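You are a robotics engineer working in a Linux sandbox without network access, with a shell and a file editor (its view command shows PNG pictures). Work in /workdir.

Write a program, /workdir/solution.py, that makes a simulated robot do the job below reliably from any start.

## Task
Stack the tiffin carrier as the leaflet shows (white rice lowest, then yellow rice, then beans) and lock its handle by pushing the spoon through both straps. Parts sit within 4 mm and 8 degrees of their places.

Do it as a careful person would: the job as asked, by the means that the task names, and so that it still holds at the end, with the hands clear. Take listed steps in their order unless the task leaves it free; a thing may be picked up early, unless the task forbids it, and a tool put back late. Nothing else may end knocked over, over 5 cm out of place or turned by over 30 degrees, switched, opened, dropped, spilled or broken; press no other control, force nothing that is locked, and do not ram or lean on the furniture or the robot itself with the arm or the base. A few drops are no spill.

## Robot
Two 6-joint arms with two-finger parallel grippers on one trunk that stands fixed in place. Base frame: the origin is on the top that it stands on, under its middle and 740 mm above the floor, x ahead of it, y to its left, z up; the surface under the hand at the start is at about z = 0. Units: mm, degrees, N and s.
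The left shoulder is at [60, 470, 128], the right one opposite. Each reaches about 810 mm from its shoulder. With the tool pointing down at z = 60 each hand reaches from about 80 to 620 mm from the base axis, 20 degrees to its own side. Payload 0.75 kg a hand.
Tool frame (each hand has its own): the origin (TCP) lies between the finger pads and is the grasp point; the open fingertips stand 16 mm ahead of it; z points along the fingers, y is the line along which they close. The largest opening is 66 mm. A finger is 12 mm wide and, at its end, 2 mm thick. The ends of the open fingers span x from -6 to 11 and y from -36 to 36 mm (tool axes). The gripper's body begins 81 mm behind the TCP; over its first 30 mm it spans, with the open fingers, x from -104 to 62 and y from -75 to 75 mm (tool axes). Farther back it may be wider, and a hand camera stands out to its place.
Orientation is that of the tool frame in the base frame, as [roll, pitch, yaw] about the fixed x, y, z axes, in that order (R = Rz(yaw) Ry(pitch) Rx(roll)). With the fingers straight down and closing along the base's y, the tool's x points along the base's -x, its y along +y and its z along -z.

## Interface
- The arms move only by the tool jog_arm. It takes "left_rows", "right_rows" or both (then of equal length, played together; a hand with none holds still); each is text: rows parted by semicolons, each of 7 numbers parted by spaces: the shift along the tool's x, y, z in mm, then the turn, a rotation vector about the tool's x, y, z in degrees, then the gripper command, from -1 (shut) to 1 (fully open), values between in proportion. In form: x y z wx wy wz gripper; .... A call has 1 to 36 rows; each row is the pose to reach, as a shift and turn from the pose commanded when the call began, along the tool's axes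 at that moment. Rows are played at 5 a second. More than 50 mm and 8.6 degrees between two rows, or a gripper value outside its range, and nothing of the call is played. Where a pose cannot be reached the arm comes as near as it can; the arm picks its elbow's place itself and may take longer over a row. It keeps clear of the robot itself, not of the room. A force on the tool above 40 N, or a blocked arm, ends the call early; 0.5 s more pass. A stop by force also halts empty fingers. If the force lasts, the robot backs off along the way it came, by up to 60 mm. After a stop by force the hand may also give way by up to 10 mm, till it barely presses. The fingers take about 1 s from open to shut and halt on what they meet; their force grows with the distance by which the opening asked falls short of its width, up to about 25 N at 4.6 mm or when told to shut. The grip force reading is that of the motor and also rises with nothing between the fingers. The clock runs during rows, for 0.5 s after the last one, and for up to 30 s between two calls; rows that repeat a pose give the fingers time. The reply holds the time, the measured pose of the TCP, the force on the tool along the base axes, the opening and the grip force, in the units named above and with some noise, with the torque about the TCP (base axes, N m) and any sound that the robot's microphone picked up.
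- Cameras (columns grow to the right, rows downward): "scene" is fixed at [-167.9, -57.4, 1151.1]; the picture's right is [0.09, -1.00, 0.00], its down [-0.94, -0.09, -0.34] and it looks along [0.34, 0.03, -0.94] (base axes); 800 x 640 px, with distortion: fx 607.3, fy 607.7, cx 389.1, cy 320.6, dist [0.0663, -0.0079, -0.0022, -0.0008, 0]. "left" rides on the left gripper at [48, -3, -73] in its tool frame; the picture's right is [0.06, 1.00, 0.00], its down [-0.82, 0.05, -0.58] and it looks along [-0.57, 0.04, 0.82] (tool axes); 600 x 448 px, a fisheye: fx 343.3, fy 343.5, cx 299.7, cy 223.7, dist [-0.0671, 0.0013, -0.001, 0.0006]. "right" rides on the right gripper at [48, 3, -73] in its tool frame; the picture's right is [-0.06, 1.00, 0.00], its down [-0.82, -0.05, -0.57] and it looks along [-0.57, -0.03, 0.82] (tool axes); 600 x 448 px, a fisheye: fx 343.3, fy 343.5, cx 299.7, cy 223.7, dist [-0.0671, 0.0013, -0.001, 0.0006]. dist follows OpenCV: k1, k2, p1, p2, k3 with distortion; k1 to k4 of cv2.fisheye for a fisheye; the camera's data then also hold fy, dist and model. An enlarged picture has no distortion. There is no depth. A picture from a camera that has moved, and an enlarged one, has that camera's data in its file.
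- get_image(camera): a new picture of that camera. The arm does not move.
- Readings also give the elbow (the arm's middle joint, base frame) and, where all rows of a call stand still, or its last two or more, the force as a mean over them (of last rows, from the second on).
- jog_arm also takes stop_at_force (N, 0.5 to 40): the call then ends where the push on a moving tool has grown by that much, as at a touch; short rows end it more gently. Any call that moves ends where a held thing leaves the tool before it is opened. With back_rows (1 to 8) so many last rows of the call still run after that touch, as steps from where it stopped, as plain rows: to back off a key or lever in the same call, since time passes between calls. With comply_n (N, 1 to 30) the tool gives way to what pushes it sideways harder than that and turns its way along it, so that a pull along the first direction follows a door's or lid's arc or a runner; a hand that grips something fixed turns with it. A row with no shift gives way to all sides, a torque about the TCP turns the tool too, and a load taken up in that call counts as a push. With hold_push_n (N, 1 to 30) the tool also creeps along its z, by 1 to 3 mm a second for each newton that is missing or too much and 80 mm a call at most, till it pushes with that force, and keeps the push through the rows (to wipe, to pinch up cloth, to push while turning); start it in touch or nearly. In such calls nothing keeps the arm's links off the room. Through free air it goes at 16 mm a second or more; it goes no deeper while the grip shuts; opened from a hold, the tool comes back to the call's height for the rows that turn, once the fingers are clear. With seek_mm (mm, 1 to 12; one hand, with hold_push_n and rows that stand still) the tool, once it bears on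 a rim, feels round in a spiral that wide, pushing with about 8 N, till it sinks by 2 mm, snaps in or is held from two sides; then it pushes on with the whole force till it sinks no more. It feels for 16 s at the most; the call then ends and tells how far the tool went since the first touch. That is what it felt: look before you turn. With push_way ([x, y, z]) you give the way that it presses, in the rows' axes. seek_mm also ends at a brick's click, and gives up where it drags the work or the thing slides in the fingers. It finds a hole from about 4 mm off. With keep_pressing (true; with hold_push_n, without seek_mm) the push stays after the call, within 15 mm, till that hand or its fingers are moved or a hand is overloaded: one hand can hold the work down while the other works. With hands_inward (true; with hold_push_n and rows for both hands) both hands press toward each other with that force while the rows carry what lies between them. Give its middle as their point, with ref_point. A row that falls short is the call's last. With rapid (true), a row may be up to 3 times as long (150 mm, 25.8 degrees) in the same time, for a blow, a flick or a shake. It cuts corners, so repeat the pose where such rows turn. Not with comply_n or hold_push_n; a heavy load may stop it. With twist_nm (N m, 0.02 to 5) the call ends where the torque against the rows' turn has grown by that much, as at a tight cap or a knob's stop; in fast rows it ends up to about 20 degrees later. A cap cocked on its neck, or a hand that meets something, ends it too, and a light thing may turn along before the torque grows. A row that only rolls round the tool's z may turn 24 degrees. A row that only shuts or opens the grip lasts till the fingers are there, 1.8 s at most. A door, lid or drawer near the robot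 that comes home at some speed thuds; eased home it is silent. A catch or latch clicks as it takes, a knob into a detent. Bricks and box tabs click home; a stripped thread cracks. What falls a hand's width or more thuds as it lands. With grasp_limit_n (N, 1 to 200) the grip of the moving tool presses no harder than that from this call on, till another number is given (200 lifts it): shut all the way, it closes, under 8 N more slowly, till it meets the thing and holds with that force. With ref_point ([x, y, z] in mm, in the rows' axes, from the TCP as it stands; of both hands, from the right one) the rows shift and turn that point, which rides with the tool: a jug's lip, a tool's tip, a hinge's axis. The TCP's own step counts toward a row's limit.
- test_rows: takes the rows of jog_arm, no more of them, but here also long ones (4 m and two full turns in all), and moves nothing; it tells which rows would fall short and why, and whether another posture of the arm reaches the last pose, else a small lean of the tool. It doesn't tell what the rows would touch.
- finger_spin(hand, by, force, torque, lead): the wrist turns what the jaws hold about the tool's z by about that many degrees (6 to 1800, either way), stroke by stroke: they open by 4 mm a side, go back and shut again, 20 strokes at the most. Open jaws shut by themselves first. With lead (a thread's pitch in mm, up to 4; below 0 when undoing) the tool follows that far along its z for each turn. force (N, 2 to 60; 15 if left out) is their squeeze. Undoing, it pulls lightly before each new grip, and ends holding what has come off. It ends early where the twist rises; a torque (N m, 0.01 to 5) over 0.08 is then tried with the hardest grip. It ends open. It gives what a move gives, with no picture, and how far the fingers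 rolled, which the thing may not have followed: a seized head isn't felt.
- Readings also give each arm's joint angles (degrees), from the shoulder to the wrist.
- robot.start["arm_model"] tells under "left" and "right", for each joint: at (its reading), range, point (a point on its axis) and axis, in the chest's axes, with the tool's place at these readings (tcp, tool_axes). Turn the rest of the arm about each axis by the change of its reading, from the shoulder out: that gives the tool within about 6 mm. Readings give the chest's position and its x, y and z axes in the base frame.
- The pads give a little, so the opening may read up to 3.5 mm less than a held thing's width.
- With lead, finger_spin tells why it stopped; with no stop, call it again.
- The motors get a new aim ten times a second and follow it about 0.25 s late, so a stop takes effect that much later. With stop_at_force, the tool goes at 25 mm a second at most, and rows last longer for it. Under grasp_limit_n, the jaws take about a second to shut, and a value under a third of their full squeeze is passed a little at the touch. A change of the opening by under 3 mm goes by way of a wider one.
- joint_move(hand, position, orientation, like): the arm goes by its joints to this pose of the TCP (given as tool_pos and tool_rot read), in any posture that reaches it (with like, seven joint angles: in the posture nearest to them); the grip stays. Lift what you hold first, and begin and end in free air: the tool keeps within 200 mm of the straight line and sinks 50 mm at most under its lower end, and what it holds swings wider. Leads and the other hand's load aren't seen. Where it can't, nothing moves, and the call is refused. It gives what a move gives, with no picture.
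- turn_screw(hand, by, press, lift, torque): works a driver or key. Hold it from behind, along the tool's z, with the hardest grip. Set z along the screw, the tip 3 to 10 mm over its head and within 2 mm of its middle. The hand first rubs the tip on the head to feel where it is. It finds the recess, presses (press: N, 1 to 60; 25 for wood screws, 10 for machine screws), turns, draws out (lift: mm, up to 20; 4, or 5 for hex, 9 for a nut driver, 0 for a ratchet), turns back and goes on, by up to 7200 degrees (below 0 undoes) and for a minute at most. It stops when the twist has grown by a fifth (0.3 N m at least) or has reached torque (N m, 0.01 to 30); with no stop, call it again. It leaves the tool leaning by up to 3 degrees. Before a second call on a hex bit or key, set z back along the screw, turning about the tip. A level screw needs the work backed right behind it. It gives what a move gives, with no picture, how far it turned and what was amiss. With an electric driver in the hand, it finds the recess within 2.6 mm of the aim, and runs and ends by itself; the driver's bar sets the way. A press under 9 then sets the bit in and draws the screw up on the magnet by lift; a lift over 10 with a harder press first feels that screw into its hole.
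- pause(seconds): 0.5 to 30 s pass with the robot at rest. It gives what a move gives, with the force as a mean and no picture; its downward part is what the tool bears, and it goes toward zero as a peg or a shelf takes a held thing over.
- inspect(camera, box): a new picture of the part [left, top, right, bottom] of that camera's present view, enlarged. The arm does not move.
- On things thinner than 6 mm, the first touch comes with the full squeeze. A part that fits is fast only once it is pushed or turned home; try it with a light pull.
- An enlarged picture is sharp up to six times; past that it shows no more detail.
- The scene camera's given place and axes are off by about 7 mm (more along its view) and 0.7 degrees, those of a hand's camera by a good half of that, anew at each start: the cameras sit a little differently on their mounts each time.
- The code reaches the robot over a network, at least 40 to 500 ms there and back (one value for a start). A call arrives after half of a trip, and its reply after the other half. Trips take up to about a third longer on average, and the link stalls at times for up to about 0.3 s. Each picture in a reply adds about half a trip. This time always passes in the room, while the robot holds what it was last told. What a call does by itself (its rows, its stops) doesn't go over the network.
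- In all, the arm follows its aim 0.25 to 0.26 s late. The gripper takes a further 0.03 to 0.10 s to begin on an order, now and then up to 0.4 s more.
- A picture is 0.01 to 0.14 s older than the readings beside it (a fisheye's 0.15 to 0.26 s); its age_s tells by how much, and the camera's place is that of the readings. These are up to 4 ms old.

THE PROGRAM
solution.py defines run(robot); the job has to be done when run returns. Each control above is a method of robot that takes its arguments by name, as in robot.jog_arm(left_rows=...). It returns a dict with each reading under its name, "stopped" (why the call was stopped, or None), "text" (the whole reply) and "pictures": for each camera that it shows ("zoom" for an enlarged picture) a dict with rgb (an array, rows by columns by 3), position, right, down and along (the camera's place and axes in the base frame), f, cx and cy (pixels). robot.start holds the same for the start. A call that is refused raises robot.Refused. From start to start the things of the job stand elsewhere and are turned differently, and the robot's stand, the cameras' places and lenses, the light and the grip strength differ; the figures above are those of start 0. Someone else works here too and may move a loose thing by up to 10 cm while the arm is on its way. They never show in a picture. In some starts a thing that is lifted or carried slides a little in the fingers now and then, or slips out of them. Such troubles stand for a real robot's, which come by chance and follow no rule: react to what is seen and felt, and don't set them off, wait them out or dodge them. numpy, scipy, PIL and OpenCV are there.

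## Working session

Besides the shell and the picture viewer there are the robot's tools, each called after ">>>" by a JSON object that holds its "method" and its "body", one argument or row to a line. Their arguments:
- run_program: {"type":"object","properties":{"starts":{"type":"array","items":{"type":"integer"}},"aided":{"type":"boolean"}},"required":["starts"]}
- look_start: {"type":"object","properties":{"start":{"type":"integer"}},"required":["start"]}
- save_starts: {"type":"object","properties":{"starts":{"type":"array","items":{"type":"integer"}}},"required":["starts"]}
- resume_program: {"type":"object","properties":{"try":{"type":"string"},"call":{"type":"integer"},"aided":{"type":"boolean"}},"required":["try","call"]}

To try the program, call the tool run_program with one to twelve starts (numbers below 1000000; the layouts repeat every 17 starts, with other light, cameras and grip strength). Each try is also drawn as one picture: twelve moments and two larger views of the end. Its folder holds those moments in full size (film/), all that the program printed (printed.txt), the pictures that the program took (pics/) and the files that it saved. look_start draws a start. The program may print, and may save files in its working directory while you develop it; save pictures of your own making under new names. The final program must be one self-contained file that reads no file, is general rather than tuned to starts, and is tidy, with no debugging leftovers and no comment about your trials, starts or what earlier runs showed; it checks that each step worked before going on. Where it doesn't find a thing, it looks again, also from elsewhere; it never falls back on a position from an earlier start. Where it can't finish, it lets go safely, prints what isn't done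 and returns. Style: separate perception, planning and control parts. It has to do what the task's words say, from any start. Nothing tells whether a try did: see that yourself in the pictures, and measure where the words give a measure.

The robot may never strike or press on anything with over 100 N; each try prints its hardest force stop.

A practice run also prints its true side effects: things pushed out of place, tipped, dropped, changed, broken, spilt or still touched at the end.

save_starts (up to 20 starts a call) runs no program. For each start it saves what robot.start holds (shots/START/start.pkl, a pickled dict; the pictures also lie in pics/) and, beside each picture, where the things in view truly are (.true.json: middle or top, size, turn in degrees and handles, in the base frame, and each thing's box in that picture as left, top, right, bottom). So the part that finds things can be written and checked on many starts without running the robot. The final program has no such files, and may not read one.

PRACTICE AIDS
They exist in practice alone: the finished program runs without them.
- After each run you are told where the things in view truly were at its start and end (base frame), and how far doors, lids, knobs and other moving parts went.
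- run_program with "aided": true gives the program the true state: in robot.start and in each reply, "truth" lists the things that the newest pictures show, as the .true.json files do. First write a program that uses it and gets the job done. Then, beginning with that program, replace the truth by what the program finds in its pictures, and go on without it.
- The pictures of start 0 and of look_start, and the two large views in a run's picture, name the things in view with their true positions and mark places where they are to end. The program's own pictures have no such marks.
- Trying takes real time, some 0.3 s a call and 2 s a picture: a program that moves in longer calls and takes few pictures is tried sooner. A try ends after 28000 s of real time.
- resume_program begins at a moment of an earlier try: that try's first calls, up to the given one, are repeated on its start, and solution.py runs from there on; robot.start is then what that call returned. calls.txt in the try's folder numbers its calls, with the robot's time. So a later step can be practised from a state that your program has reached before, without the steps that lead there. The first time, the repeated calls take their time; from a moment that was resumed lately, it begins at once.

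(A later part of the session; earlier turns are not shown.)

```bash
cd /workdir; cat src/00_head.py src/20_things.py src/60_plan.py
```

```text
"""Stack a tiffin carrier and lock its handle with the spoon.

Parts of the program:
  geometry    poses, twists and the shapes of the things
  perception  pictures, edge fitting and a filter that keeps the room's state
  planning    arm kinematics, clearances, grasps and viewpoints
  control     arm motion, picking, threading and the job itself

Lengths are in mm, angles in degrees unless a name says otherwise.
"""
import contextlib
import copy
import functools
import itertools

import cv2
import numpy as np
from scipy.sparse.csgraph import dijkstra
from scipy.spatial import ConvexHull
from scipy.spatial.transform import Rotation

X, Y, Z = np.eye(3)
HANDS = ("left", "right")
FAR = 45.0


class Trouble(Exception):
    """A step did not work out."""


class NoWay(Trouble):
    """An arm cannot get to where it should."""


# ----------------------------------------------------------------------------
# Geometry: the things and the robot
# ----------------------------------------------------------------------------

STRAP_TOP = 185.0
STRAP_IN, STRAP_OUT = 55.0, 57.5
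HOLE_LOW, HOLE_HIGH = 168.0, 174.0
LOOP_DROP = 16.9      # underside of a tier's loops, below its rim
PLATE_END = 66.0
ROLLER_Z = 50.3
SPOON_TIP, SPOON_BOWL = -99.5, 79.0
SPOON_HOME = 13.0     # the spoon's middle, from the carrier's axis toward its bowl
FINGERTIP = np.array([2.5, 0.0, 16.0])
EMPTY = 0.7           # jaws that shut further than this hold nothing


def frame_shape():
    s = Shape()
    s.oval(57.7, 0)
    s.oval(57.7, 3)
    s.solid(np.r_[ring(57.7, 0), ring(57.7, 3)])
    half = [(9, 3), (9, 177), (5, STRAP_TOP)]
    outline = half + [(-y, z) for y, z in half[::-1]]
    hole = [(5.6, HOLE_LOW), (5.6, HOLE_HIGH), (-5.6, HOLE_HIGH), (-5.6, HOLE_LOW)]
    for k in (1, -1):
        x = (k * STRAP_IN, k * STRAP_OUT)
        for cut in (outline, hole):
            s.cut([(x[0], y, z) for y, z in cut], (x[1] - x[0]) * X)
        s.block(x, (-9, 9), (0, HOLE_LOW))
        s.block(x, (5.6, 9), (HOLE_LOW - 1, 177))
        s.block(x, (-9, -5.6), (HOLE_LOW - 1, 177))
        s.solid(np.r_[box_corners(x, (-9, 9), (HOLE_HIGH, 177)), box_corners(x, (-5, 5), (STRAP_TOP,))])
    return s


def tier_shape(height):
    s = Shape()
    s.oval(52, height)
    s.oval(50.3, height)
    s.oval(51.9, 4)
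    s.rod((0, 0, 4), (0, 0, height), 51.9)
    s.solid(np.r_[ring(49, 0), ring(49, 4)])
    z = (height - LOOP_DROP, height - 8.1)
    for k in (1, -1):
        for x, y in ((62, 12.7), (59.7, 10.4)):
            root = np.sqrt(52 ** 2 - y ** 2)
            for level in z:
                s.path([(k * root, y, level), (k * x, y, level), (k * x, -y, level), (k * root, -y, level)])
            for side in (y, -y):
                s.path([(k * x, side, z[0]), (k * x, side, z[1])])
        s.block((k * 59.7, k * 62), (-12.7, 12.7), z)
        for m in (1, -1):
            s.block((k * 49, k * 62), (m * 10.4, m * 12.7), z)
    return s


def lid_shape():
    s = Shape()
    for radius, z in ((53, 4.4), (53, 6.3), (11.8, 15.1), (11.8, 24)):
        s.oval(radius, z)
    s.rod((0, 0, 15.1), (0, 0, 24), 11.8)
    s.solid(np.r_[ring(53, 4.4), ring(53, 6.3), ring(12, 12)])
    return s


def handle_shape():
    s = Shape()
    s.cut([(PLATE_END, 17, 0), (PLATE_END, -17, 0), (-PLATE_END, -17, 0), (-PLATE_END, 17, 0)], 3 * Z)
    s.block((-53.5, 53.5), (-17, 17), (0, 3))
    s.rod((-30, 0, ROLLER_Z), (30, 0, ROLLER_Z), 7.7)
    for k in (1, -1):
        s.cut([(k * 53.5, 10.2, 0), (k * 59, 10.2, 0), (k * 59, -10.2, 0), (k * 53.5, -10.2, 0)], 3 * Z)
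        s.block((k * 59, k * PLATE_END), (-17, 17), (0, 3))
        for m in (1, -1):
            s.block((k * 50, k * PLATE_END), (m * 10.2, m * 17), (0, 3))
            s.rod((k * 44, m * 14, 3), (k * 44, m * 14, 30.2), 1.6)
            s.rod((k * 44, m * 14, 30.2), (k * 39.6, m * 1.8, ROLLER_Z), 1.6)
    return s


def spoon_shape():
    s = Shape()
    half = [(58, 4), (SPOON_TIP + 8.5, 4), (SPOON_TIP, 1.7)]
    top = np.array([(x, y, 0) for x, y in half + [(x, -y) for x, y in half[::-1]]], float)
    s.path(top)
    s.path(top - 2 * Z)
    s.solid(np.r_[top, top - 2 * Z])
    s.oval(20.7, 0, x=SPOON_BOWL, width=14.25)
    s.solid(np.r_[ring(1, 0, 16) * (20.5, 14, 1), ring(1, -6, 8) * (6, 4, 1)] + SPOON_BOWL * X)
    return s


def boxes(*spans):
    s = Shape()
    for span in spans:
        s.block(*span)
    return s


def leaflet_shape():
    s = Shape()
    s.solid(np.r_[box_corners((-210, 210), (-100, 100), (0,)), box_corners((-210, 210), (35, 100), (268,))])
    return s


def stand_shape():
    """The mast and the bases of both arms."""
    s = Shape()
    s.solid(np.r_[ring(54, 0, 12), ring(54, 95, 12)])
    s.block((-120, 35), (-45, 45), (95, 600))
    for y in (470, -470):
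        for radius, top in ((108, 5), (70, 82), (52, 150)):
            s.solid(np.r_[ring(radius, 0, 12), ring(radius, top, 12)] + (60, y, 0))
    return s


@functools.lru_cache(maxsize=None)
def finger_shape(opening):
    s = Shape()
    for k in (1, -1):
        def at(*corners):
            return np.array([(x, k * (opening / 2 + 0.3 + y), z) for x, y, z in corners])

        s.path(at((-16.8, 4, -24), (-2.5, 0, 16), (7.6, 0, 16), (7.6, 1.5, 16), (13.9, 14.6, -14)), spacing=1.5)
        s.solid(at((-2.5, 0, 16), (7.6, 0, 16), (-2.5, 1.5, 16), (7.6, 1.5, 16),
                   (-16.8, 4, -24), (16, 4, -24), (-14, 18, -24), (16, 18, -24)))
        s.solid(at(*box_corners((-16.8, 16), (4, 18), (-24,)), *box_corners((-25, 28), (5, 26), (-38, -52)),
                   *box_corners((-19, 19), (5, 26), (-70,))))
    return s


FRAME = frame_shape()
BLOCK = boxes(((-55, 55), (-25, 25), (0, 12)), ((-51.5, -41.5), (-25, 25), (12, 24)),
              ((43.5, 53.5), (-25, 25), (12, 24)))
LEAFLET = leaflet_shape()
PALM = boxes(((-20, 22), (-76, 76), (-98, -67)), ((-32, 32), (-45, 45), (-112, -81)),
             ((-104, -30), (-23, 23), (-137, -95)), ((30, 63), (-16, 16), (-112, -70)),
             ((-34, 32), (-32, 32), (-225, -97)))
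FOREARM = boxes(((0, 300), (-36, 36), (-36, 36)))
UPPER_ARM = boxes(((-30, 30), (-50, 50), (150, 260)), ((-30, 95), (-55, 55), (260, 335)))
STAND = stand_shape()


def grasp(point, yaw, lean=0.0, roll=0.0):
    """Tool pose with the fingertips at `point`: camera toward `yaw`, fingers leaning that way."""
    return (shift(*point) @ turn(Z, yaw) @ turn(X, roll) @ turn(Y, -lean)
            @ pose(np.diag([-1.0, 1.0, -1.0])) @ shift(*-FINGERTIP))


class Part:
    """One loose part: its shape, its height in the stack and the ways to hold it.

    `grips` are (cost, tool pose in the part's frame), and hold as well after any
    of the `turns`. `widths` bounds what the jaws meet and `opening` how wide they
    come to it. At the height `entry` the part begins to thread over the straps.
    """

    def __init__(self, name, shape, seat, entry, widths, opening, grips, turns=(0, 180), rest=np.eye(4)):
        self.name, self.shape, self.seat, self.entry, self.rest = name, shape, seat, entry, rest
        self.widths, self.opening, self.grips, self.turns = widths, opening, grips, turns


def tier_part(name, height, seat):
    grips = []
    for angle, side, lean in itertools.product(range(30, 151, 6), (90, -90), range(-40, 41, 8)):
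        point = apply(turn(Z, angle), (51.1, 0, height - 12 + abs(lean) / 20))
        grips.append(((lean / 25) ** 2 + ((angle - 90) / 60) ** 2, grasp(point, angle + side, lean)))
    return Part(name, tier_shape(height), seat, STRAP_TOP + LOOP_DROP - height, (EMPTY, 5), 22, grips)


def lid_part():
    grips = [((lean / 25) ** 2, grasp((0, 0, 16), 0, lean) @ shift(0, 0, lean / 15)) for lean in range(0, 41, 8)]
    return Part("lid", lid_shape(), 140.6, STRAP_TOP - 4.4, (18.5, 26.5), 44, grips, turns=range(0, 360, 15))


def handle_part():
    grips = [((lean / 25) ** 2 + (roll / 20) ** 2, grasp((0, 0, ROLLER_Z), 0, lean, roll) @ shift(0, 0, 9))
             for lean in range(-32, 33, 8) for roll in range(-40, 41, 8)]
    return Part("handle", handle_shape(), HOLE_LOW - 3, STRAP_TOP, (10.5, 18.5), 38, grips)


def spoon_part():
    grips = [(((lean - yaw / 11) / 35) ** 2 + (yaw == 0), grasp((x, 0, -1), yaw, lean) @ shift(0, 0, 4))
             for x in (SPOON_BOWL, 20) for yaw in (0, 180) for lean in range(-40, 41, 4)]
    return Part("spoon", spoon_shape(), HOLE_LOW + 2, None, (5, 31), 48, grips, (0,), shift(0, 0, 4.8) @ turn(Y, -1.6))


TIERS = [tier_part("white rice", 58, 3), tier_part("yellow rice", 50, 57), tier_part("beans", 42, 103)]
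LID, HANDLE, SPOON = lid_part(), handle_part(), spoon_part()
PARTS = TIERS + [LID, HANDLE, SPOON]
SHAPES = {"frame": FRAME, "block": BLOCK, "leaflet": LEAFLET, **{part.name: part.shape for part in PARTS}}


# ----------------------------------------------------------------------------
# Planning: grips, viewpoints and routes
# ----------------------------------------------------------------------------

APPROACH = 75.0       # from where a hand looks at a part to where it grips it
BACK_OFF = 24.0       # from a part that is let go to where the fingers are clear
LIFT = 35.0
FREE_GAP = 28.0       # kept from everything on a route
CRUISE = 68.0         # kept over the table on a route, since loose things may have been moved
WORK_LIMIT = 690.0    # the table's far side


def room_for(bodies, obstacles):
    """Clearance of the bodies from the obstacles, the table and the far side."""
    least = clearance(bodies, obstacles)
    for shape, T in bodies[1:]:
        skin = apply(T, shape.skin)
        least = min(least, skin[:, 2].min(), WORK_LIMIT + FREE_GAP - skin[:, 0].max())
    return least


def reach_cost(hand, tools):
    margin = min(joint_margin(joints(hand, T)) for T in tools)
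    return np.inf if margin < -5 else 2 * max(1 - margin / 22, 0) ** 2 + max(-margin, 0)


def room_cost(hand, tools, opening, obstacles):
    least = FAR
    for T in tools:
        least = min(least, room_for(arm_bodies(hand, joints(hand, T), opening), obstacles))
        if least < 2:
            return np.inf
    return 4 * max(1 - (least - 6) / 18, 0) ** 2 + max(6 - least, 0)


class Site:
    """A place where a part is taken or left, in one of its allowed turns.

    `way` lists the part's poses on its way in; the last is where it stands.
    Only a grip beyond x = `outer` on the part stays clear of the carrier.
    """

    def __init__(self, way, back, outer=-np.inf):
        self.way, self.back, self.outer = way, back, outer
        self.pose = way[-1]

    def tools(self, grip):
        away = shift(0, 0, -self.back)
        return [T @ grip for T in self.way[::-1]] + [self.pose @ grip @ away]


def table_sites(part, T):
    return [Site([shift(0, 0, LIFT) @ T @ turn(Z, a), T @ turn(Z, a)], APPROACH) for a in part.turns]


def carrier_way(part):
    """Poses of a part on its way into the carrier, in the frame's axes."""
    if part is SPOON:
        return [shift(x, 0, part.seat + 2) for x in np.linspace(PLATE_END - SPOON_TIP + 13, SPOON_HOME, 6)]
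    return [shift(0, 0, z) for z in np.linspace(STRAP_TOP + 18, part.seat, int((STRAP_TOP - part.seat) / 30) + 2)]


def carrier_sites(part, frame):
    turns, outer = ((0, 180), PLATE_END - SPOON_HOME) if part is SPOON else (part.turns, -np.inf)
    return [Site([frame @ turn(Z, a) @ T for T in carrier_way(part)], BACK_OFF, outer) for a in turns]


class Transfer:
    """One hand takes a part at one site with a grip and leaves it at another.

    A wide turn of the wrist on the way is awkward when the fingers lean.
    """

    def __init__(self, hand, grip, source, target, cost):
        self.hand, self.grip, self.source, self.target = hand, grip, source, target
        swing = (joints(hand, source.pose @ grip) - joints(hand, target.pose @ grip))[5]
        self.cost = cost + (swing / 200 * (180 - tilt_of(grip)) / 30) ** 2


def alike(A, B):
    return norm(to_step(inverse(A) @ B)) < 20


class GripPlanner:
    """Finds the hand and grip for moving a part, shunning transfers that have failed."""

    def __init__(self, part, obstacles, failed=()):
        self.part, self.obstacles = part, obstacles
        self.grips = {hand: [(cost + sum(1.5 for t in failed if t.hand == hand and alike(t.grip, grip)), grip)
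                             for cost, grip in part.grips] for hand in HANDS}

    def _reachable(self, hand, grips, sites):
        """For each grip, the (cost, site) within the arm's reach."""
        found = [[(reach_cost(hand, site.tools(grip)), site) for site in sites if grip[0, 3] > site.outer]
                 for _, grip in grips]
        return [[option for option in options if option[0] < np.inf] for options in found]

    def _best_site(self, hand, grip, options):
        best = (np.inf, None)
        for cost, site in sorted(options, key=lambda o: o[0]):
            if cost < best[0]:
                cost += room_cost(hand, site.tools(grip), self.part.opening, self.obstacles)
                best = min(best, (cost, site), key=lambda o: o[0])
        return best

    def _ranked(self, hand, grips, site_lists, count):
        """The cheapest few (cost, grip, sites) that serve one site of each list."""
        reachable = zip(grips, *(self._reachable(hand, grips, sites) for sites in site_lists))
        hopes = [(cost + sum(min(o[0] for o in options) for options in ends), cost, grip, ends)
                 for (cost, grip), *ends in reachable if all(ends)]
        found = []
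        for hope, cost, grip, ends in sorted(hopes, key=lambda h: h[0]):
            if len(found) >= count and hope >= found[count - 1][0]:
                break
            sites = []
            for options in ends[::-1]:
                if cost < np.inf:
                    extra, site = self._best_site(hand, grip, options)
                    cost, sites = cost + extra, [site] + sites
            if cost < np.inf:
                found = sorted(found + [(cost, grip, sites)], key=lambda f: f[0])
        return found[:count]

    def site(self, hand, grip, sites):
        """The site that suits a given grip best."""
        for _, _, (site,) in self._ranked(hand, [(0, grip)], [sites], 1):
            return site
        raise Trouble(f"the {hand} hand cannot put the {self.part.name} down as it holds it")

    def direct(self, sources, targets, choices=None):
        """The best single transfer, or None."""
        choices = choices or self.grips
        found = [Transfer(hand, grip, *sites, cost) for hand, grips in choices.items()
                 for cost, grip, sites in self._ranked(hand, grips, [sources, targets], 4)]
        return min(found, key=lambda t: t.cost, default=None)

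    def next_transfer(self, sources, targets):
        """The transfer to make now, and whether it ends at a target rather than on the table."""
        direct = self.direct(sources, targets)
        if direct is None or direct.cost > 4.5:
            relay = self.relay(sources, targets)
            if relay and (direct is None or relay.cost < direct.cost - 2):
                return relay, False
        if direct is None:
            raise Trouble(f"no grip takes the {self.part.name} to the carrier")
        return direct, True

    def relay(self, sources, targets):
        """The best transfer to a free spot from which a second one reaches the target."""
        first, second = ({hand: [(cost, grip) for cost, grip, _ in self._ranked(hand, self.grips[hand], [sites], 8)]
                          for hand in HANDS} for sites in (sources, targets))
        period = 360 // len(self.part.turns)
        spots = []
        for x, y, yaw in itertools.product(range(120, 521, 50), range(-400, 401, 50), range(0, period, 30)):
            T = standing(x, y, yaw) @ self.part.rest
            sites = table_sites(self.part, T)
            hope = sum(min([cost + reach_cost(hand, [site.pose @ grip]) for hand in HANDS
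                            for cost, grip in choices[hand][:3] for site in sites[::len(sites) // 8 + 1]], default=np.inf)
                       for choices in (first, second))
            if hope < np.inf and clearance([(self.part.shape, T)], self.obstacles) > 35:
                spots.append((hope + norm(T[:3, 3] - targets[0].pose[:3, 3]) / 1000, sites))
        found = []
        for _, sites in sorted(spots, key=lambda s: s[0])[:25]:
            onward = self.direct(sites, targets, second)
            there = onward and self.direct(sources, sites, first)
            if there:
                there.cost = (there.cost + onward.cost) / 2
                found.append(there)
        return min(found, key=lambda t: t.cost, default=None)


def looking(eye, target, aim):
    """Tool pose whose camera at `eye` has the target `aim` degrees off the fingers."""
    sight = np.asarray(target, float) - eye
    lean = 90 - np.degrees(np.arcsin(-sight[2] / norm(sight))) - aim
    return pose(grasp(eye, heading(sight), lean)[:3, :3], eye) @ shift(-48, 0, 73)


def viewpoints(hand, target, distances, elevations):
    """Reachable (cost, tool pose, way to the eye) round a target."""
    for distance, elevation, bearing, aim in itertools.product(distances, elevations, range(0, 360, 12), (16, 40)):
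        way = (turn(Z, bearing) @ turn(Y, -elevation))[:3, 0]
        T = looking(target + distance * way, target, aim)
        cost = reach_cost(hand, [T])
        if cost < np.inf:
            yield cost + distance / 150, T, way


def hidden_share(camera, lens, points, bodies):
    hidden = ~lens.shows(lens.project(apply(inverse(camera), points)), 15)
    for shape, T in bodies:
        back = inverse(T)
        hidden |= shape.hides(apply(back, camera[:3, 3]), apply(back, points), 3.0)
    return hidden.mean()


def best_viewpoint(hand, mount, lens, options, points, blockers, obstacles):
    """The cheapest of the (cost, tool pose) that sees the points and keeps clear of the obstacles."""
    best = (np.inf, None)
    for cost, T in sorted(options, key=lambda o: o[0]):
        if cost >= best[0]:
            break
        cost += 8 * hidden_share(T @ mount, lens, points, blockers + [(finger_shape(66), T)])
        if cost < best[0] and room_for(arm_bodies(hand, joints(hand, T), 66), obstacles) > FREE_GAP + 8:
            best = (cost, T)
    if best[1] is None:
        raise Trouble(f"the {hand} hand finds no place to look from")
    return best[1]


def levelled(T):
    """The pose with its z turned upright by the shortest way."""
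    axis = np.cross(T[:3, 2], Z)
    return pose(turn(unit(axis), tilt_of(T))[:3, :3] @ T[:3, :3], T[:3, 3])


class RoutePlanner:
    """Finds a free way for one arm. What it holds, as (shape, pose in the tool), stays level."""

    def __init__(self, hand, opening, obstacles, held=None):
        self.hand, self.opening, self.obstacles, self.held = hand, opening, obstacles, held

    def between(self, a, b, share):
        """Joint angles so far along the leg from a to b."""
        q = a + (b - a) * share
        if self.held is None:
            return q
        load = self.held[1]

        def tilt(q):
            T = tool_pose(self.hand, q) @ load
            return to_step(inverse(levelled(T)) @ T)

        T = levelled(tool_pose(self.hand, q) @ load) @ from_step(tilt(a) * (1 - share) + tilt(b) * share)
        return joints(self.hand, T @ inverse(load))

    def _room(self, q):
        """The tool's place, the arm's clearance and the height of its lowest point."""
        bodies = arm_bodies(self.hand, q, self.opening)
        if self.held:
            bodies.append((self.held[0], bodies[0][1] @ self.held[1]))
        return (bodies[0][1][:3, 3], room_for(bodies, self.obstacles),
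                min(apply(T, shape.skin)[:, 2].min() for shape, T in bodies))

    def _clear(self, q, ends, gap):
        """Whether a posture keeps the gap and the height, or less of them only near the route's ends."""
        place, room, height = self._room(q)
        return (room >= min([gap] + [least - 3 + norm(place - end) / 6 for end, least, _ in ends])
                and height >= min([CRUISE] + [lowest - 6 + norm((place - end)[:2]) / 2 for end, _, lowest in ends]))

    def _free(self, a, b, ends, gap):
        count = int(np.abs((b - a) * JOINT_LEVERS).max() / 22) + 2
        samples = np.array([self.between(a, b, t) for t in np.linspace(0, 1, count + 1)])
        return (min(map(joint_margin, samples)) > min(joint_margin(a), joint_margin(b), 0) - 4
                and np.abs(np.diff(samples, axis=0)).max() < 30
                and all(self._clear(samples[i], ends, gap) for i in np.argsort(np.arange(count + 1) % 4)))

    def _exits(self, q):
        """Stops on the way out of a posture: higher up, nearer to the shoulder and aside."""
        T = tool_pose(self.hand, q)
        inward = (SHOULDERS[self.hand] + HAND_LENGTH * T[:3, 2] - T[:3, 3]) * [1, 1, 0]
        for height, radius, swing in itertools.product((T[2, 3], T[2, 3] + 50, 220, 290, 350), (700, 430, 330, 240),
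                                                       (0, -15, 15)):
            step = max(height - T[2, 3], 0) * Z + max(norm(inward) - radius, 0) * unit(inward)
            yield joints(self.hand, shift(*step) @ T) + (swing, 0, 0, 0, 0, 0)

    def _scattered(self, start, goal, count):
        """Stops at random round the route's ends."""
        for q in np.random.default_rng(0).uniform(np.minimum(start, goal) - 30, np.maximum(start, goal) + 30, (count, 6)):
            if self.held:
                q = joints(self.hand, levelled(tool_pose(self.hand, q) @ self.held[1]) @ inverse(self.held[1]))
            yield q

    def route(self, start, goal):
        """Joint angles of the stops on a short free way from start to goal."""
        ends = [self._room(start), self._room(goal)]
        if self._free(start, goal, ends, FREE_GAP):
            return [goal]
        for gap, count, power in ((FREE_GAP, 0, 1), (FREE_GAP * 0.7, 400, 2)):
            stops = np.unique([*self._exits(start), *self._exits(goal), *self._scattered(start, goal, count)], axis=0)
            stops = np.array([start, goal] + [q for q in stops if joint_margin(q) > 0 and self._clear(q, ends, gap)])
            lengths = np.linalg.norm((stops[:, None] - stops) * JOINT_LEVERS, axis=2) ** power + 200 ** power
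            free = functools.lru_cache(None)(lambda i, j: self._free(stops[i], stops[j], ends, gap))
            for _ in range(60 + count):
                onward, way = dijkstra(lengths, indices=1, return_predecessors=True)[1], [0]
                while onward[way[-1]] >= 0:
                    way.append(onward[way[-1]])
                blocked = next((leg for leg in zip(way, way[1:]) if not free(*leg)), None)
                if blocked is None:
                    break
                lengths[blocked] = lengths[blocked[::-1]] = np.inf
            if way[-1] == 1 and blocked is None:
                return stops[way[1:]]
        raise NoWay(f"the {self.hand} arm finds no free way")
```

```bash
cd /workdir; cat src/70_arm.py src/75_bench.py src/50_find.py
```

```text
# ----------------------------------------------------------------------------
# Control: moving an arm
# ----------------------------------------------------------------------------

class Arm:
    """Moves one arm to true poses, allowing for its sag, friction and reading errors."""

    SLACK = np.array([0.23, 0.5, 0.28, 0.14, 0.12, 0.22])    # how far a joint trails its command
    JITTER = np.array([0.1, 0.2, 0.15, 0.1, 0.1, 0.15])      # how unsure a small move of a joint is

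    def __init__(self, robot, room, hand):
        self.robot, self.room, self.hand = robot, room, hand
        self.jaws = 1.0
        self.sag, self.bare_sag, self.slack = np.zeros(6), np.zeros(6), np.zeros(6)
        self.hangs_free = False
        self._resume(robot.start)

    def _resume(self, reply):
        """Make the commanded pose known again by commanding the present one."""
        hand = self.hand
        self.command = read_pose(reply, hand)
        with contextlib.suppress(self.robot.Refused):
            self.room.read_reply(self.robot.joint_move(
                hand=hand, position=reply[hand + "_tool_pos"], orientation=reply[hand + "_tool_rot"],
                like=reply[hand + "_joint angles"]))

    @property
    def load(self):
        return next((name for name, hand in self.room.holder.items() if hand == self.hand), None)

    def _play(self, commands, **options):
        steps = (to_step(inverse(self.command) @ T) for T in commands)
        rows = ";".join(" ".join(f"{v:.3f}" for v in (*step, self.jaws)) for step in steps)
        try:
            reply = self.robot.jog_arm(**{self.hand + "_rows": rows}, **options)
        except self.robot.Refused as refusal:
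            self.hangs_free = False
            raise Trouble(f"a move of the {self.hand} arm was refused: {refusal}") from refusal
        self.command = commands[-1]
        self.room.read_reply(reply)
        if reply["stopped"]:
            self.hangs_free = False
            self._resume(reply)
            raise Trouble(f"the {self.hand} arm was stopped: {reply['stopped']}")

    def follow(self, path, touching=False, **options):
        """Go through true joint angles, one set a row."""
        room, hand = self.room, self.hand
        if self.hangs_free:
            self.sag = joints(hand, self.command) - room.q[hand] - self.slack
            if not self.load:
                self.bare_sag = self.sag
        last, commands = room.joints(hand), []
        error = last - room.q[hand]
        for q in path:
            self.slack = np.clip(self.slack + 10 * (q - last), -self.SLACK, self.SLACK)
            commands.append(tool_pose(hand, q - error + self.sag + self.slack))
            last = q
        self.hangs_free = not touching
        self._play(commands + commands[-1:], **options)

    def unload(self):
        """From now on, do not make up for the weight of what is held."""
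        self.sag, self.hangs_free = self.bare_sag, False

    def slide(self, goal, pace=8.0, touching=False, **options):
        """Go straight to a tool pose, by `pace` mm a row."""
        start = self.room.tool(self.hand)
        step = to_step(inverse(start) @ goal)
        count = min(int(max(norm(step[:3]), 4 * norm(step[3:])) / pace) + 1, 34)
        path = [joints(self.hand, start @ from_step(step * t)) for t in np.arange(1, count + 1) / count]
        if min(map(joint_margin, path)) < -9:
            raise Trouble(f"the {self.hand} arm does not reach")
        self.follow(path, touching, **options)

    def lift(self, height, pace):
        """Go straight up by so much, or as far as the arm gets."""
        tool = self.room.tool(self.hand)
        least = min(joint_margin(self.room.joints(self.hand)), 0) - 4
        for up in np.arange(height, 0, -5):
            if joint_margin(joints(self.hand, shift(0, 0, up) @ tool)) > least:
                return self.slide(shift(0, 0, up) @ tool, pace)

    def nudge(self, point, step, tolerance):
        """Shift a frame that rides with the tool by a small step, with the joints that do it most surely."""
        q = self.room.joints(self.hand)
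        rates = carry_step(inverse(point)) @ joint_steps(self.hand, q) / tolerance[:, None]
        wanted, unsure = step / tolerance, np.square(rates * self.JITTER).sum(0)
        options = []
        for used in itertools.product((0, 1), repeat=6):
            change = np.linalg.solve((rates * used).T @ (rates * used) + 0.02 * np.eye(6), (rates * used).T @ wanted)
            options.append((norm(rates @ change - wanted) ** 2 + unsure @ used, change))
        change = min(options[1:], key=lambda option: option[0])[1]
        count = int(np.abs(change * JOINT_LEVERS).max() / 8) + 2
        self.follow([q + change * t for t in np.arange(1, count + 1) / count])

    def travel(self, goal, obstacles):
        """Go to a tool pose by a free route."""
        room, hand = self.room, self.hand
        held = (SHAPES[self.load], room.poses[self.load]) if self.load else None
        planner = RoutePlanner(hand, room.opening[hand], obstacles, held)
        pace = 26 if held else 38
        for stop in planner.route(room.joints(hand), joints(hand, goal)):
            start = room.joints(hand)
            shares = np.linspace(0, 1, 41)
            tools = [tool_pose(hand, planner.between(start, stop, share)) for share in shares]
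            steps = np.array([to_step(inverse(a) @ b) for a, b in zip(tools, tools[1:])])
            effort = np.r_[0, np.cumsum(np.maximum(np.linalg.norm(steps[:, :3], axis=1),
                                                   5.5 * np.linalg.norm(steps[:, 3:], axis=1)))]
            pieces = int(effort[-1] / (17 * pace)) + 1
            count = int(1.57 * effort[-1] / pieces / pace) + 2
            eased = (1 - np.cos(np.pi * np.arange(1, count + 1) / count)) / 2
            for piece in range(pieces):
                along = np.interp((piece + eased) / pieces * effort[-1], effort, shares)
                self.follow([planner.between(start, stop, share) for share in along])

    def set_jaws(self, opening):
        """Open to a width, or shut for a width of 0, and return the width reached."""
        self.jaws, self.hangs_free = opening / 33 - 1, False
        self._play([self.command] * 4)
        return self.room.opening[self.hand]


# ----------------------------------------------------------------------------
# Control: getting about and looking round
# ----------------------------------------------------------------------------

SURVEY_ROUNDS = [(230, 290, -15, (0, 25, 50, 75, 100)), (300, 300, 0, (-15, 12, 37, 62, 87)),
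                 (170, 280, -25, (110, 85, 60, 35, 10, -15))]


def hovering(hand, bearing, radius=230.0, height=290.0, lean=0.0):
    """Tool pose at a bearing from the shoulder, counted toward the other arm."""
    yaw = bearing if hand == "right" else -bearing
    return grasp(SHOULDERS[hand] * [1, 1, 0] + apply(turn(Z, yaw), (radius, 0, height)), yaw, lean)


class Bench:
    """The two arms and their eyes."""

    def __init__(self, robot):
        self.room = Room(robot.start)
        self.eyes = Eyes(robot, self.room)
        self.finder = Finder(self.room, self.eyes)
        self.arms = {hand: Arm(robot, self.room, hand) for hand in HANDS}

    def free_hands(self):
        return [hand for hand in HANDS if not self.arms[hand].load]

    def go(self, hand, T, opening=66, insist=True):
        """Bring a hand to a pose. If need be, the other arm makes way for it."""
        arm = self.arms[hand]
        if not arm.load:
            arm.jaws = opening / 33 - 1
        try:
            arm.travel(T, self.room.things(but=[arm.load]) + self.room.arm(other(hand)))
        except NoWay:
            if not (insist and self.park(other(hand), insist=False)):
                raise
            self.go(hand, T, opening, insist=False)

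    def park(self, hand, insist=True):
        """Send a free hand home, and tell whether it had to move."""
        home = hovering(hand, 0)
        away = hand in self.free_hands() and norm(self.room.tool(hand)[:3, 3] - home[:3, 3]) > 40
        if away:
            self.go(hand, home, insist=insist)
        return away

    def look_from(self, hand, options, points, blockers=(), obstacles=()):
        """Bring a hand to the best of some (cost, tool pose) for seeing the points."""
        room = self.room
        obstacles = [*obstacles, *room.things(), *room.arm(other(hand))]
        blockers = [*blockers, *room.arm(other(hand))]
        for _ in range(4):
            T = best_viewpoint(hand, room.mount[hand], self.eyes.lens[hand], options, points, blockers, obstacles)
            with contextlib.suppress(NoWay):
                return self.go(hand, T)
            options = [option for option in options if norm(option[1][:3, 3] - T[:3, 3]) > 120]
        raise NoWay(f"the {hand} hand finds no way to a place to look from")

    def survey(self, wanted):
        """Look over the whole table, from one round of places after another, till all are found."""
        for radius, height, lean, bearings in SURVEY_ROUNDS:
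            for hand in self.free_hands():
                for bearing in bearings:
                    if not wanted:
                        return
                    with contextlib.suppress(Trouble):
                        self.park(other(hand))
                        self.go(hand, hovering(hand, bearing, radius, height, lean))
                        self.finder.scan(hand, wanted)
            if "leaflet" in wanted and self.finder.place_leaflet():
                wanted.remove("leaflet")
        if wanted - {"leaflet"}:
            raise Trouble("not found: " + ", ".join(sorted(wanted)))

    def search(self, name):
        """Find a thing afresh: first round where it was, then everywhere."""
        wanted, place = {name}, self.room.pose(name)[:3, 3] * [1, 1, 0]
        for hand in sorted(self.free_hands(), key=lambda hand: norm(self.room.tool(hand)[:3, 3] - place)):
            if wanted:
                with contextlib.suppress(Trouble):
                    self.park(other(hand))
                    options = [(cost - 3 * way[2], T) for cost, T, way in viewpoints(hand, place, (400, 470), (45, 60, 75, 85))
                               if T[2, 3] > STRAP_TOP + 70]
                    self.look_from(hand, options, place + np.r_[ring(150, 0), ring(70, 50)])
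                    self.finder.scan(hand, wanted)
        self.survey(wanted)


# ----------------------------------------------------------------------------
# Perception: finding things
# ----------------------------------------------------------------------------

TABLE, YELLOW, GREEN, WOOD, PLAIN, UNKNOWN = range(6)
CELL = 5.0
GRID = np.stack(np.meshgrid(np.arange(-100, 800, CELL), np.arange(-720, 721, CELL), indexing="ij"), -1)
ON_TABLE = variance(40, 40, 0.3, 0.15, 0.15, 30)
ON_BLOCK = shift(0, 0, 26)
LOOP_TURNS = range(0, 180, 12)


class View:
    """A wide picture sorted into colours, which are judged against the table's."""

    def __init__(self, hand, picture, q):
        self.hand, self.picture, self.q = hand, picture, q
        r, g, b = np.log(cv2.GaussianBlur(picture.rgb, (0, 0), 1.2).astype(np.float32) + 12).transpose(2, 0, 1)
        blue, green, light = b - r, g - (r + b) / 2, (r + g + b) / 3
        table = blue > min(0.15, np.percentile(blue, 90))
        blue, light = blue - np.median(blue[table]), light - np.median(light[table])
        self.colours = np.select([(green > 0.15) & (blue < -1.15), green > 0.15, blue < -0.85, blue > -0.22, light > -0.65],
                                 [YELLOW, GREEN, WOOD, TABLE, PLAIN], UNKNOWN)

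    def at(self, points):
        """The colours seen at points in the camera's frame."""
        pixels = self.picture.project(points)
        column, row = np.moveaxis(np.clip(pixels + 0.5, 0, self.picture.size - 1).astype(int), -1, 0)
        in_view = self.picture.shows(pixels) & (np.linalg.norm(points, axis=-1) < 800)
        return np.where(in_view, self.colours[row, column], UNKNOWN)

    def layer(self, room, z):
        """The colours seen over the cells of the grid at a height."""
        camera = tool_pose(self.hand, self.q + room.offset[self.hand]) @ room.mount[self.hand]
        return self.at(apply(inverse(camera), np.dstack([GRID, np.full(GRID.shape[:2], z)])))


class Marks:
    """Groups of points on and round a standing thing, with the colour that each should show.

    `rest` is the thing's pose over the spot that it stands on, `yaws` are the
    turns in which the colours are tried, and `turns` those that only its edges tell.
    """

    def __init__(self, name, groups, yaws=(0,), turns=(0,), rest=np.eye(4)):
        self.name, self.groups, self.yaws, self.turns, self.rest = name, groups, yaws, turns, rest
        self.middle = groups[0][0].mean(0)

    def on_carrier(self, height):
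        """The frame, as it looks with this thing uppermost in it."""
        groups = [(points + height * Z, colour) for points, colour in self.groups]
        return Marks("frame", groups, self.yaws, LOOP_TURNS if len(self.yaws) == 1 else (0,))

    def matches(self, room, views, least):
        """The (score, spot) of the places that show these colours. Table in one view is table."""
        pad, (rows, columns) = 60, GRID.shape[:2]
        tallies = {}
        for points, colour in self.groups:
            for z in set(points[:, 2]):
                layer = np.min([view.layer(room, z) for view in views], 0)
                tally = np.array([layer == colour, layer != UNKNOWN], np.int16)
                tallies[z, colour] = np.pad(tally, ((0, 0), (pad, pad), (pad, pad)))
        scores = np.ones((len(self.yaws), rows, columns), np.float32)
        for score, yaw in zip(scores, self.yaws):
            for points, colour in self.groups:
                cells = (apply(turn(Z, yaw), points)[:, :2] / CELL).round().astype(int) + pad
                hits, known = sum(tallies[z, colour][:, i:i + rows, j:j + columns]
                                  for (i, j), z in zip(cells, points[:, 2]))
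                score *= hits / np.maximum(known, 0.8 * len(points))
            score[:] = cv2.GaussianBlur(score, (0, 0), 0.6)
        best = scores.max(0)
        peaks = np.argwhere((best > least) & (best == cv2.dilate(best, np.ones((25, 25)))))
        return [(best[i, j], standing(*GRID[i, j], self.yaws[scores[:, i, j].argmax()])) for i, j in peaks]


def disc_marks(name, colour, inner, outer, z, turns=LOOP_TURNS):
    inside = np.r_[ring(inner, z, 16), ring(inner / 2, z, 8)]
    return Marks(name, [(inside, colour), (ring(outer, z, 24), TABLE)], turns=turns)


def spoon_marks(rest, *more):
    z = round(rest[2, 3])
    stem = box_corners(np.arange(-85, 60, 12), (0,), (z,))
    bowl = ring(1, 0, 8) * (12, 7, 0) + (SPOON_BOWL, 0, z)
    around = np.r_[box_corners((-90, -78), (-12, 12), (z,)), box_corners((80, 95), (-23, 23), (z,)),
                   box_corners((-110, 110), (0,), (z,))]
    return Marks("spoon", [(np.r_[stem, bowl], PLAIN), (around, TABLE), *more], range(0, 360, 4), rest=rest)


MARKS = [
    disc_marks("frame", PLAIN, 49, 66, 3),
    disc_marks("white rice", PLAIN, 44, 61, 58),
    disc_marks("yellow rice", YELLOW, 32, 64, 48),
    disc_marks("beans", GREEN, 32, 64, 40),
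    disc_marks("lid", PLAIN, 45, 61, 6, turns=(0,)),
    Marks("handle", [(box_corners(np.linspace(-60, 60, 9), (-11, 0, 11), (3,)), PLAIN),
                     (np.r_[box_corners(np.linspace(-66, 66, 7), (-25, 25), (3,)),
                            box_corners((-75, 75), (-12, 0, 12), (3,))], TABLE)], range(0, 180, 6)),
    spoon_marks(ON_BLOCK, (box_corners(np.linspace(-30, 45, 6), (-17, 17), (14,)), WOOD)),
    spoon_marks(SPOON.rest, (box_corners(np.linspace(-60, 45, 8), (-14, 14), (5,)), TABLE)),
]
LEAFLET_MARKS = Marks("leaflet", [(box_corners(np.linspace(-202, 202, 9), (-89, -40), (0,)), PLAIN),
                                  (box_corners(np.linspace(-200, 200, 11), (-106,), (0,)), TABLE),
                                  (box_corners((-221, 221), (-90, -75, -60), (0,)), TABLE)], range(-120, -59, 2))


class Finder:
    """Spots things by their colours in a wide picture and makes sure of them by their edges."""

    LIKELY, SURE, SAME_SIGHT = 0.68, 0.55, 0.11
    SPOTTED = np.diag([1 / 6 ** 2, 1 / 6 ** 2, 0, 0, 0, 1 / 5 ** 2])

    def __init__(self, room, eyes):
        self.room, self.eyes = room, eyes
        self.views = []

    def _marks(self, names):
        stacked = [marks.on_carrier(self.room.poses[marks.name][2, 3]) for marks in MARKS[:-2]
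                   if marks.name in self.room.stack()]
        return [marks for marks in (stacked[-1:] or MARKS[:1]) + MARKS[1:] if marks.name in names]

    def _sight(self, hand, marks, spot):
        return unit(apply(inverse(self.room.camera(hand)) @ spot, marks.middle))

    def scan(self, hand, wanted):
        """Look for the wanted things in a hand's present view, and strike out those that are found."""
        room, tried = self.room, []
        view = View(hand, self.eyes.wide(hand), room.q[hand])
        self.views.append(view)
        while wanted and len(tried) < 8:
            known = self._marks(set(room.poses) - set(room.holder) - wanted)
            taken = tried + [self._sight(hand, marks, room.pose(marks.name) @ inverse(marks.rest)) for marks in known]
            spotted = [(score, self._sight(hand, marks, spot), marks, spot) for marks in self._marks(wanted)
                       for score, spot in marks.matches(room, [view], self.LIKELY)]
            spotted = [s for s in spotted if all(norm(s[1] - sight) > self.SAME_SIGHT for sight in taken)]
            if not spotted:
                break
            tried.append(max(spotted, key=lambda s: s[0])[1])
            guesses = [(marks.name, spot @ turn(Z, a) @ marks.rest) for _, sight, marks, spot in spotted
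                       for a in marks.turns if norm(sight - tried[-1]) < self.SAME_SIGHT]
            wanted.discard(self.identify(hand, guesses, ON_TABLE, self.SPOTTED))
        self._take_bearing(hand, set(room.poses) - set(room.holder) - wanted - {"block", "leaflet"})

    def _take_bearing(self, hand, names):
        """Look again at the known thing in plain view whose place is least sure, which trues the arm."""
        room, doubts = self.room, {}
        for name in sorted(names):
            middle = apply(inverse(room.camera(hand)), room.pose(name)[:3, 3])
            if norm(middle) < 560 and abs(unit(middle)[0]) < (0.2 if middle[1] > -0.2 * middle[2] else 0.45) \
                    and abs(unit(middle)[1]) < 0.45:
                doubts[name] = np.trace(room.spread(hand, name)[:3, :3])
        if doubts and max(doubts.values()) > 5 ** 2:
            self.eyes.look(hand, [max(doubts, key=doubts.get)], margin=40)

    def identify(self, hand, guesses, spread, sighted=0):
        """Tell by the edges which of the (name, pose) is there, if any, and enter it in the room.

        `sighted` is what is known beyond the spread about its pose in this very view, as an inverse covariance.
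        """
        picture = self.eyes.zoom(hand, np.concatenate([apply(T, SHAPES[name].skin) for name, T in guesses]), 12)
        best = (self.SURE, None)
        for name, T in guesses if picture else []:
            trial = copy.deepcopy(self.room)
            trial.put(name, T, spread)
            fit = trial.fit(hand, name, picture, np.linalg.inv(np.linalg.inv(trial.spread(hand, name)) + sighted))
            if fit.quality > best[0] and fit.count > 0.3 * len(SHAPES[name].points):
                best = (fit.quality, name, T, fit)
        if best[1]:
            _, name, T, fit = best
            self.room.put(name, T, spread)
            self.room.update(hand, name, fit)
            if name == "spoon" and np.isclose(T[2, 3], ON_BLOCK[2, 3]):
                self.room.put("block", self.room.pose(name) @ inverse(ON_BLOCK) @ shift(7, 0, 0), 0)
        return best[1]

    def beans_show(self, hand):
        """Whether a hand's camera sees green in the beans' tier."""
        room = self.room
        view = View(hand, self.eyes.wide(hand), room.q[hand])
        points = apply(room.pose("beans"), np.r_[ring(30, 40), ring(15, 40)])
        return (view.at(apply(inverse(room.camera(hand)), points)) == GREEN).mean() > 0.25

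    def place_leaflet(self):
        """Enter the leaflet, which is only in the way, where all views so far show it. Tell whether that is sure."""
        score, T = max(LEAFLET_MARKS.matches(self.room, self.views, 0.4), key=lambda match: match[0], default=(0, None))
        if score:
            self.room.put("leaflet", T, 0)
        return score > self.LIKELY
```

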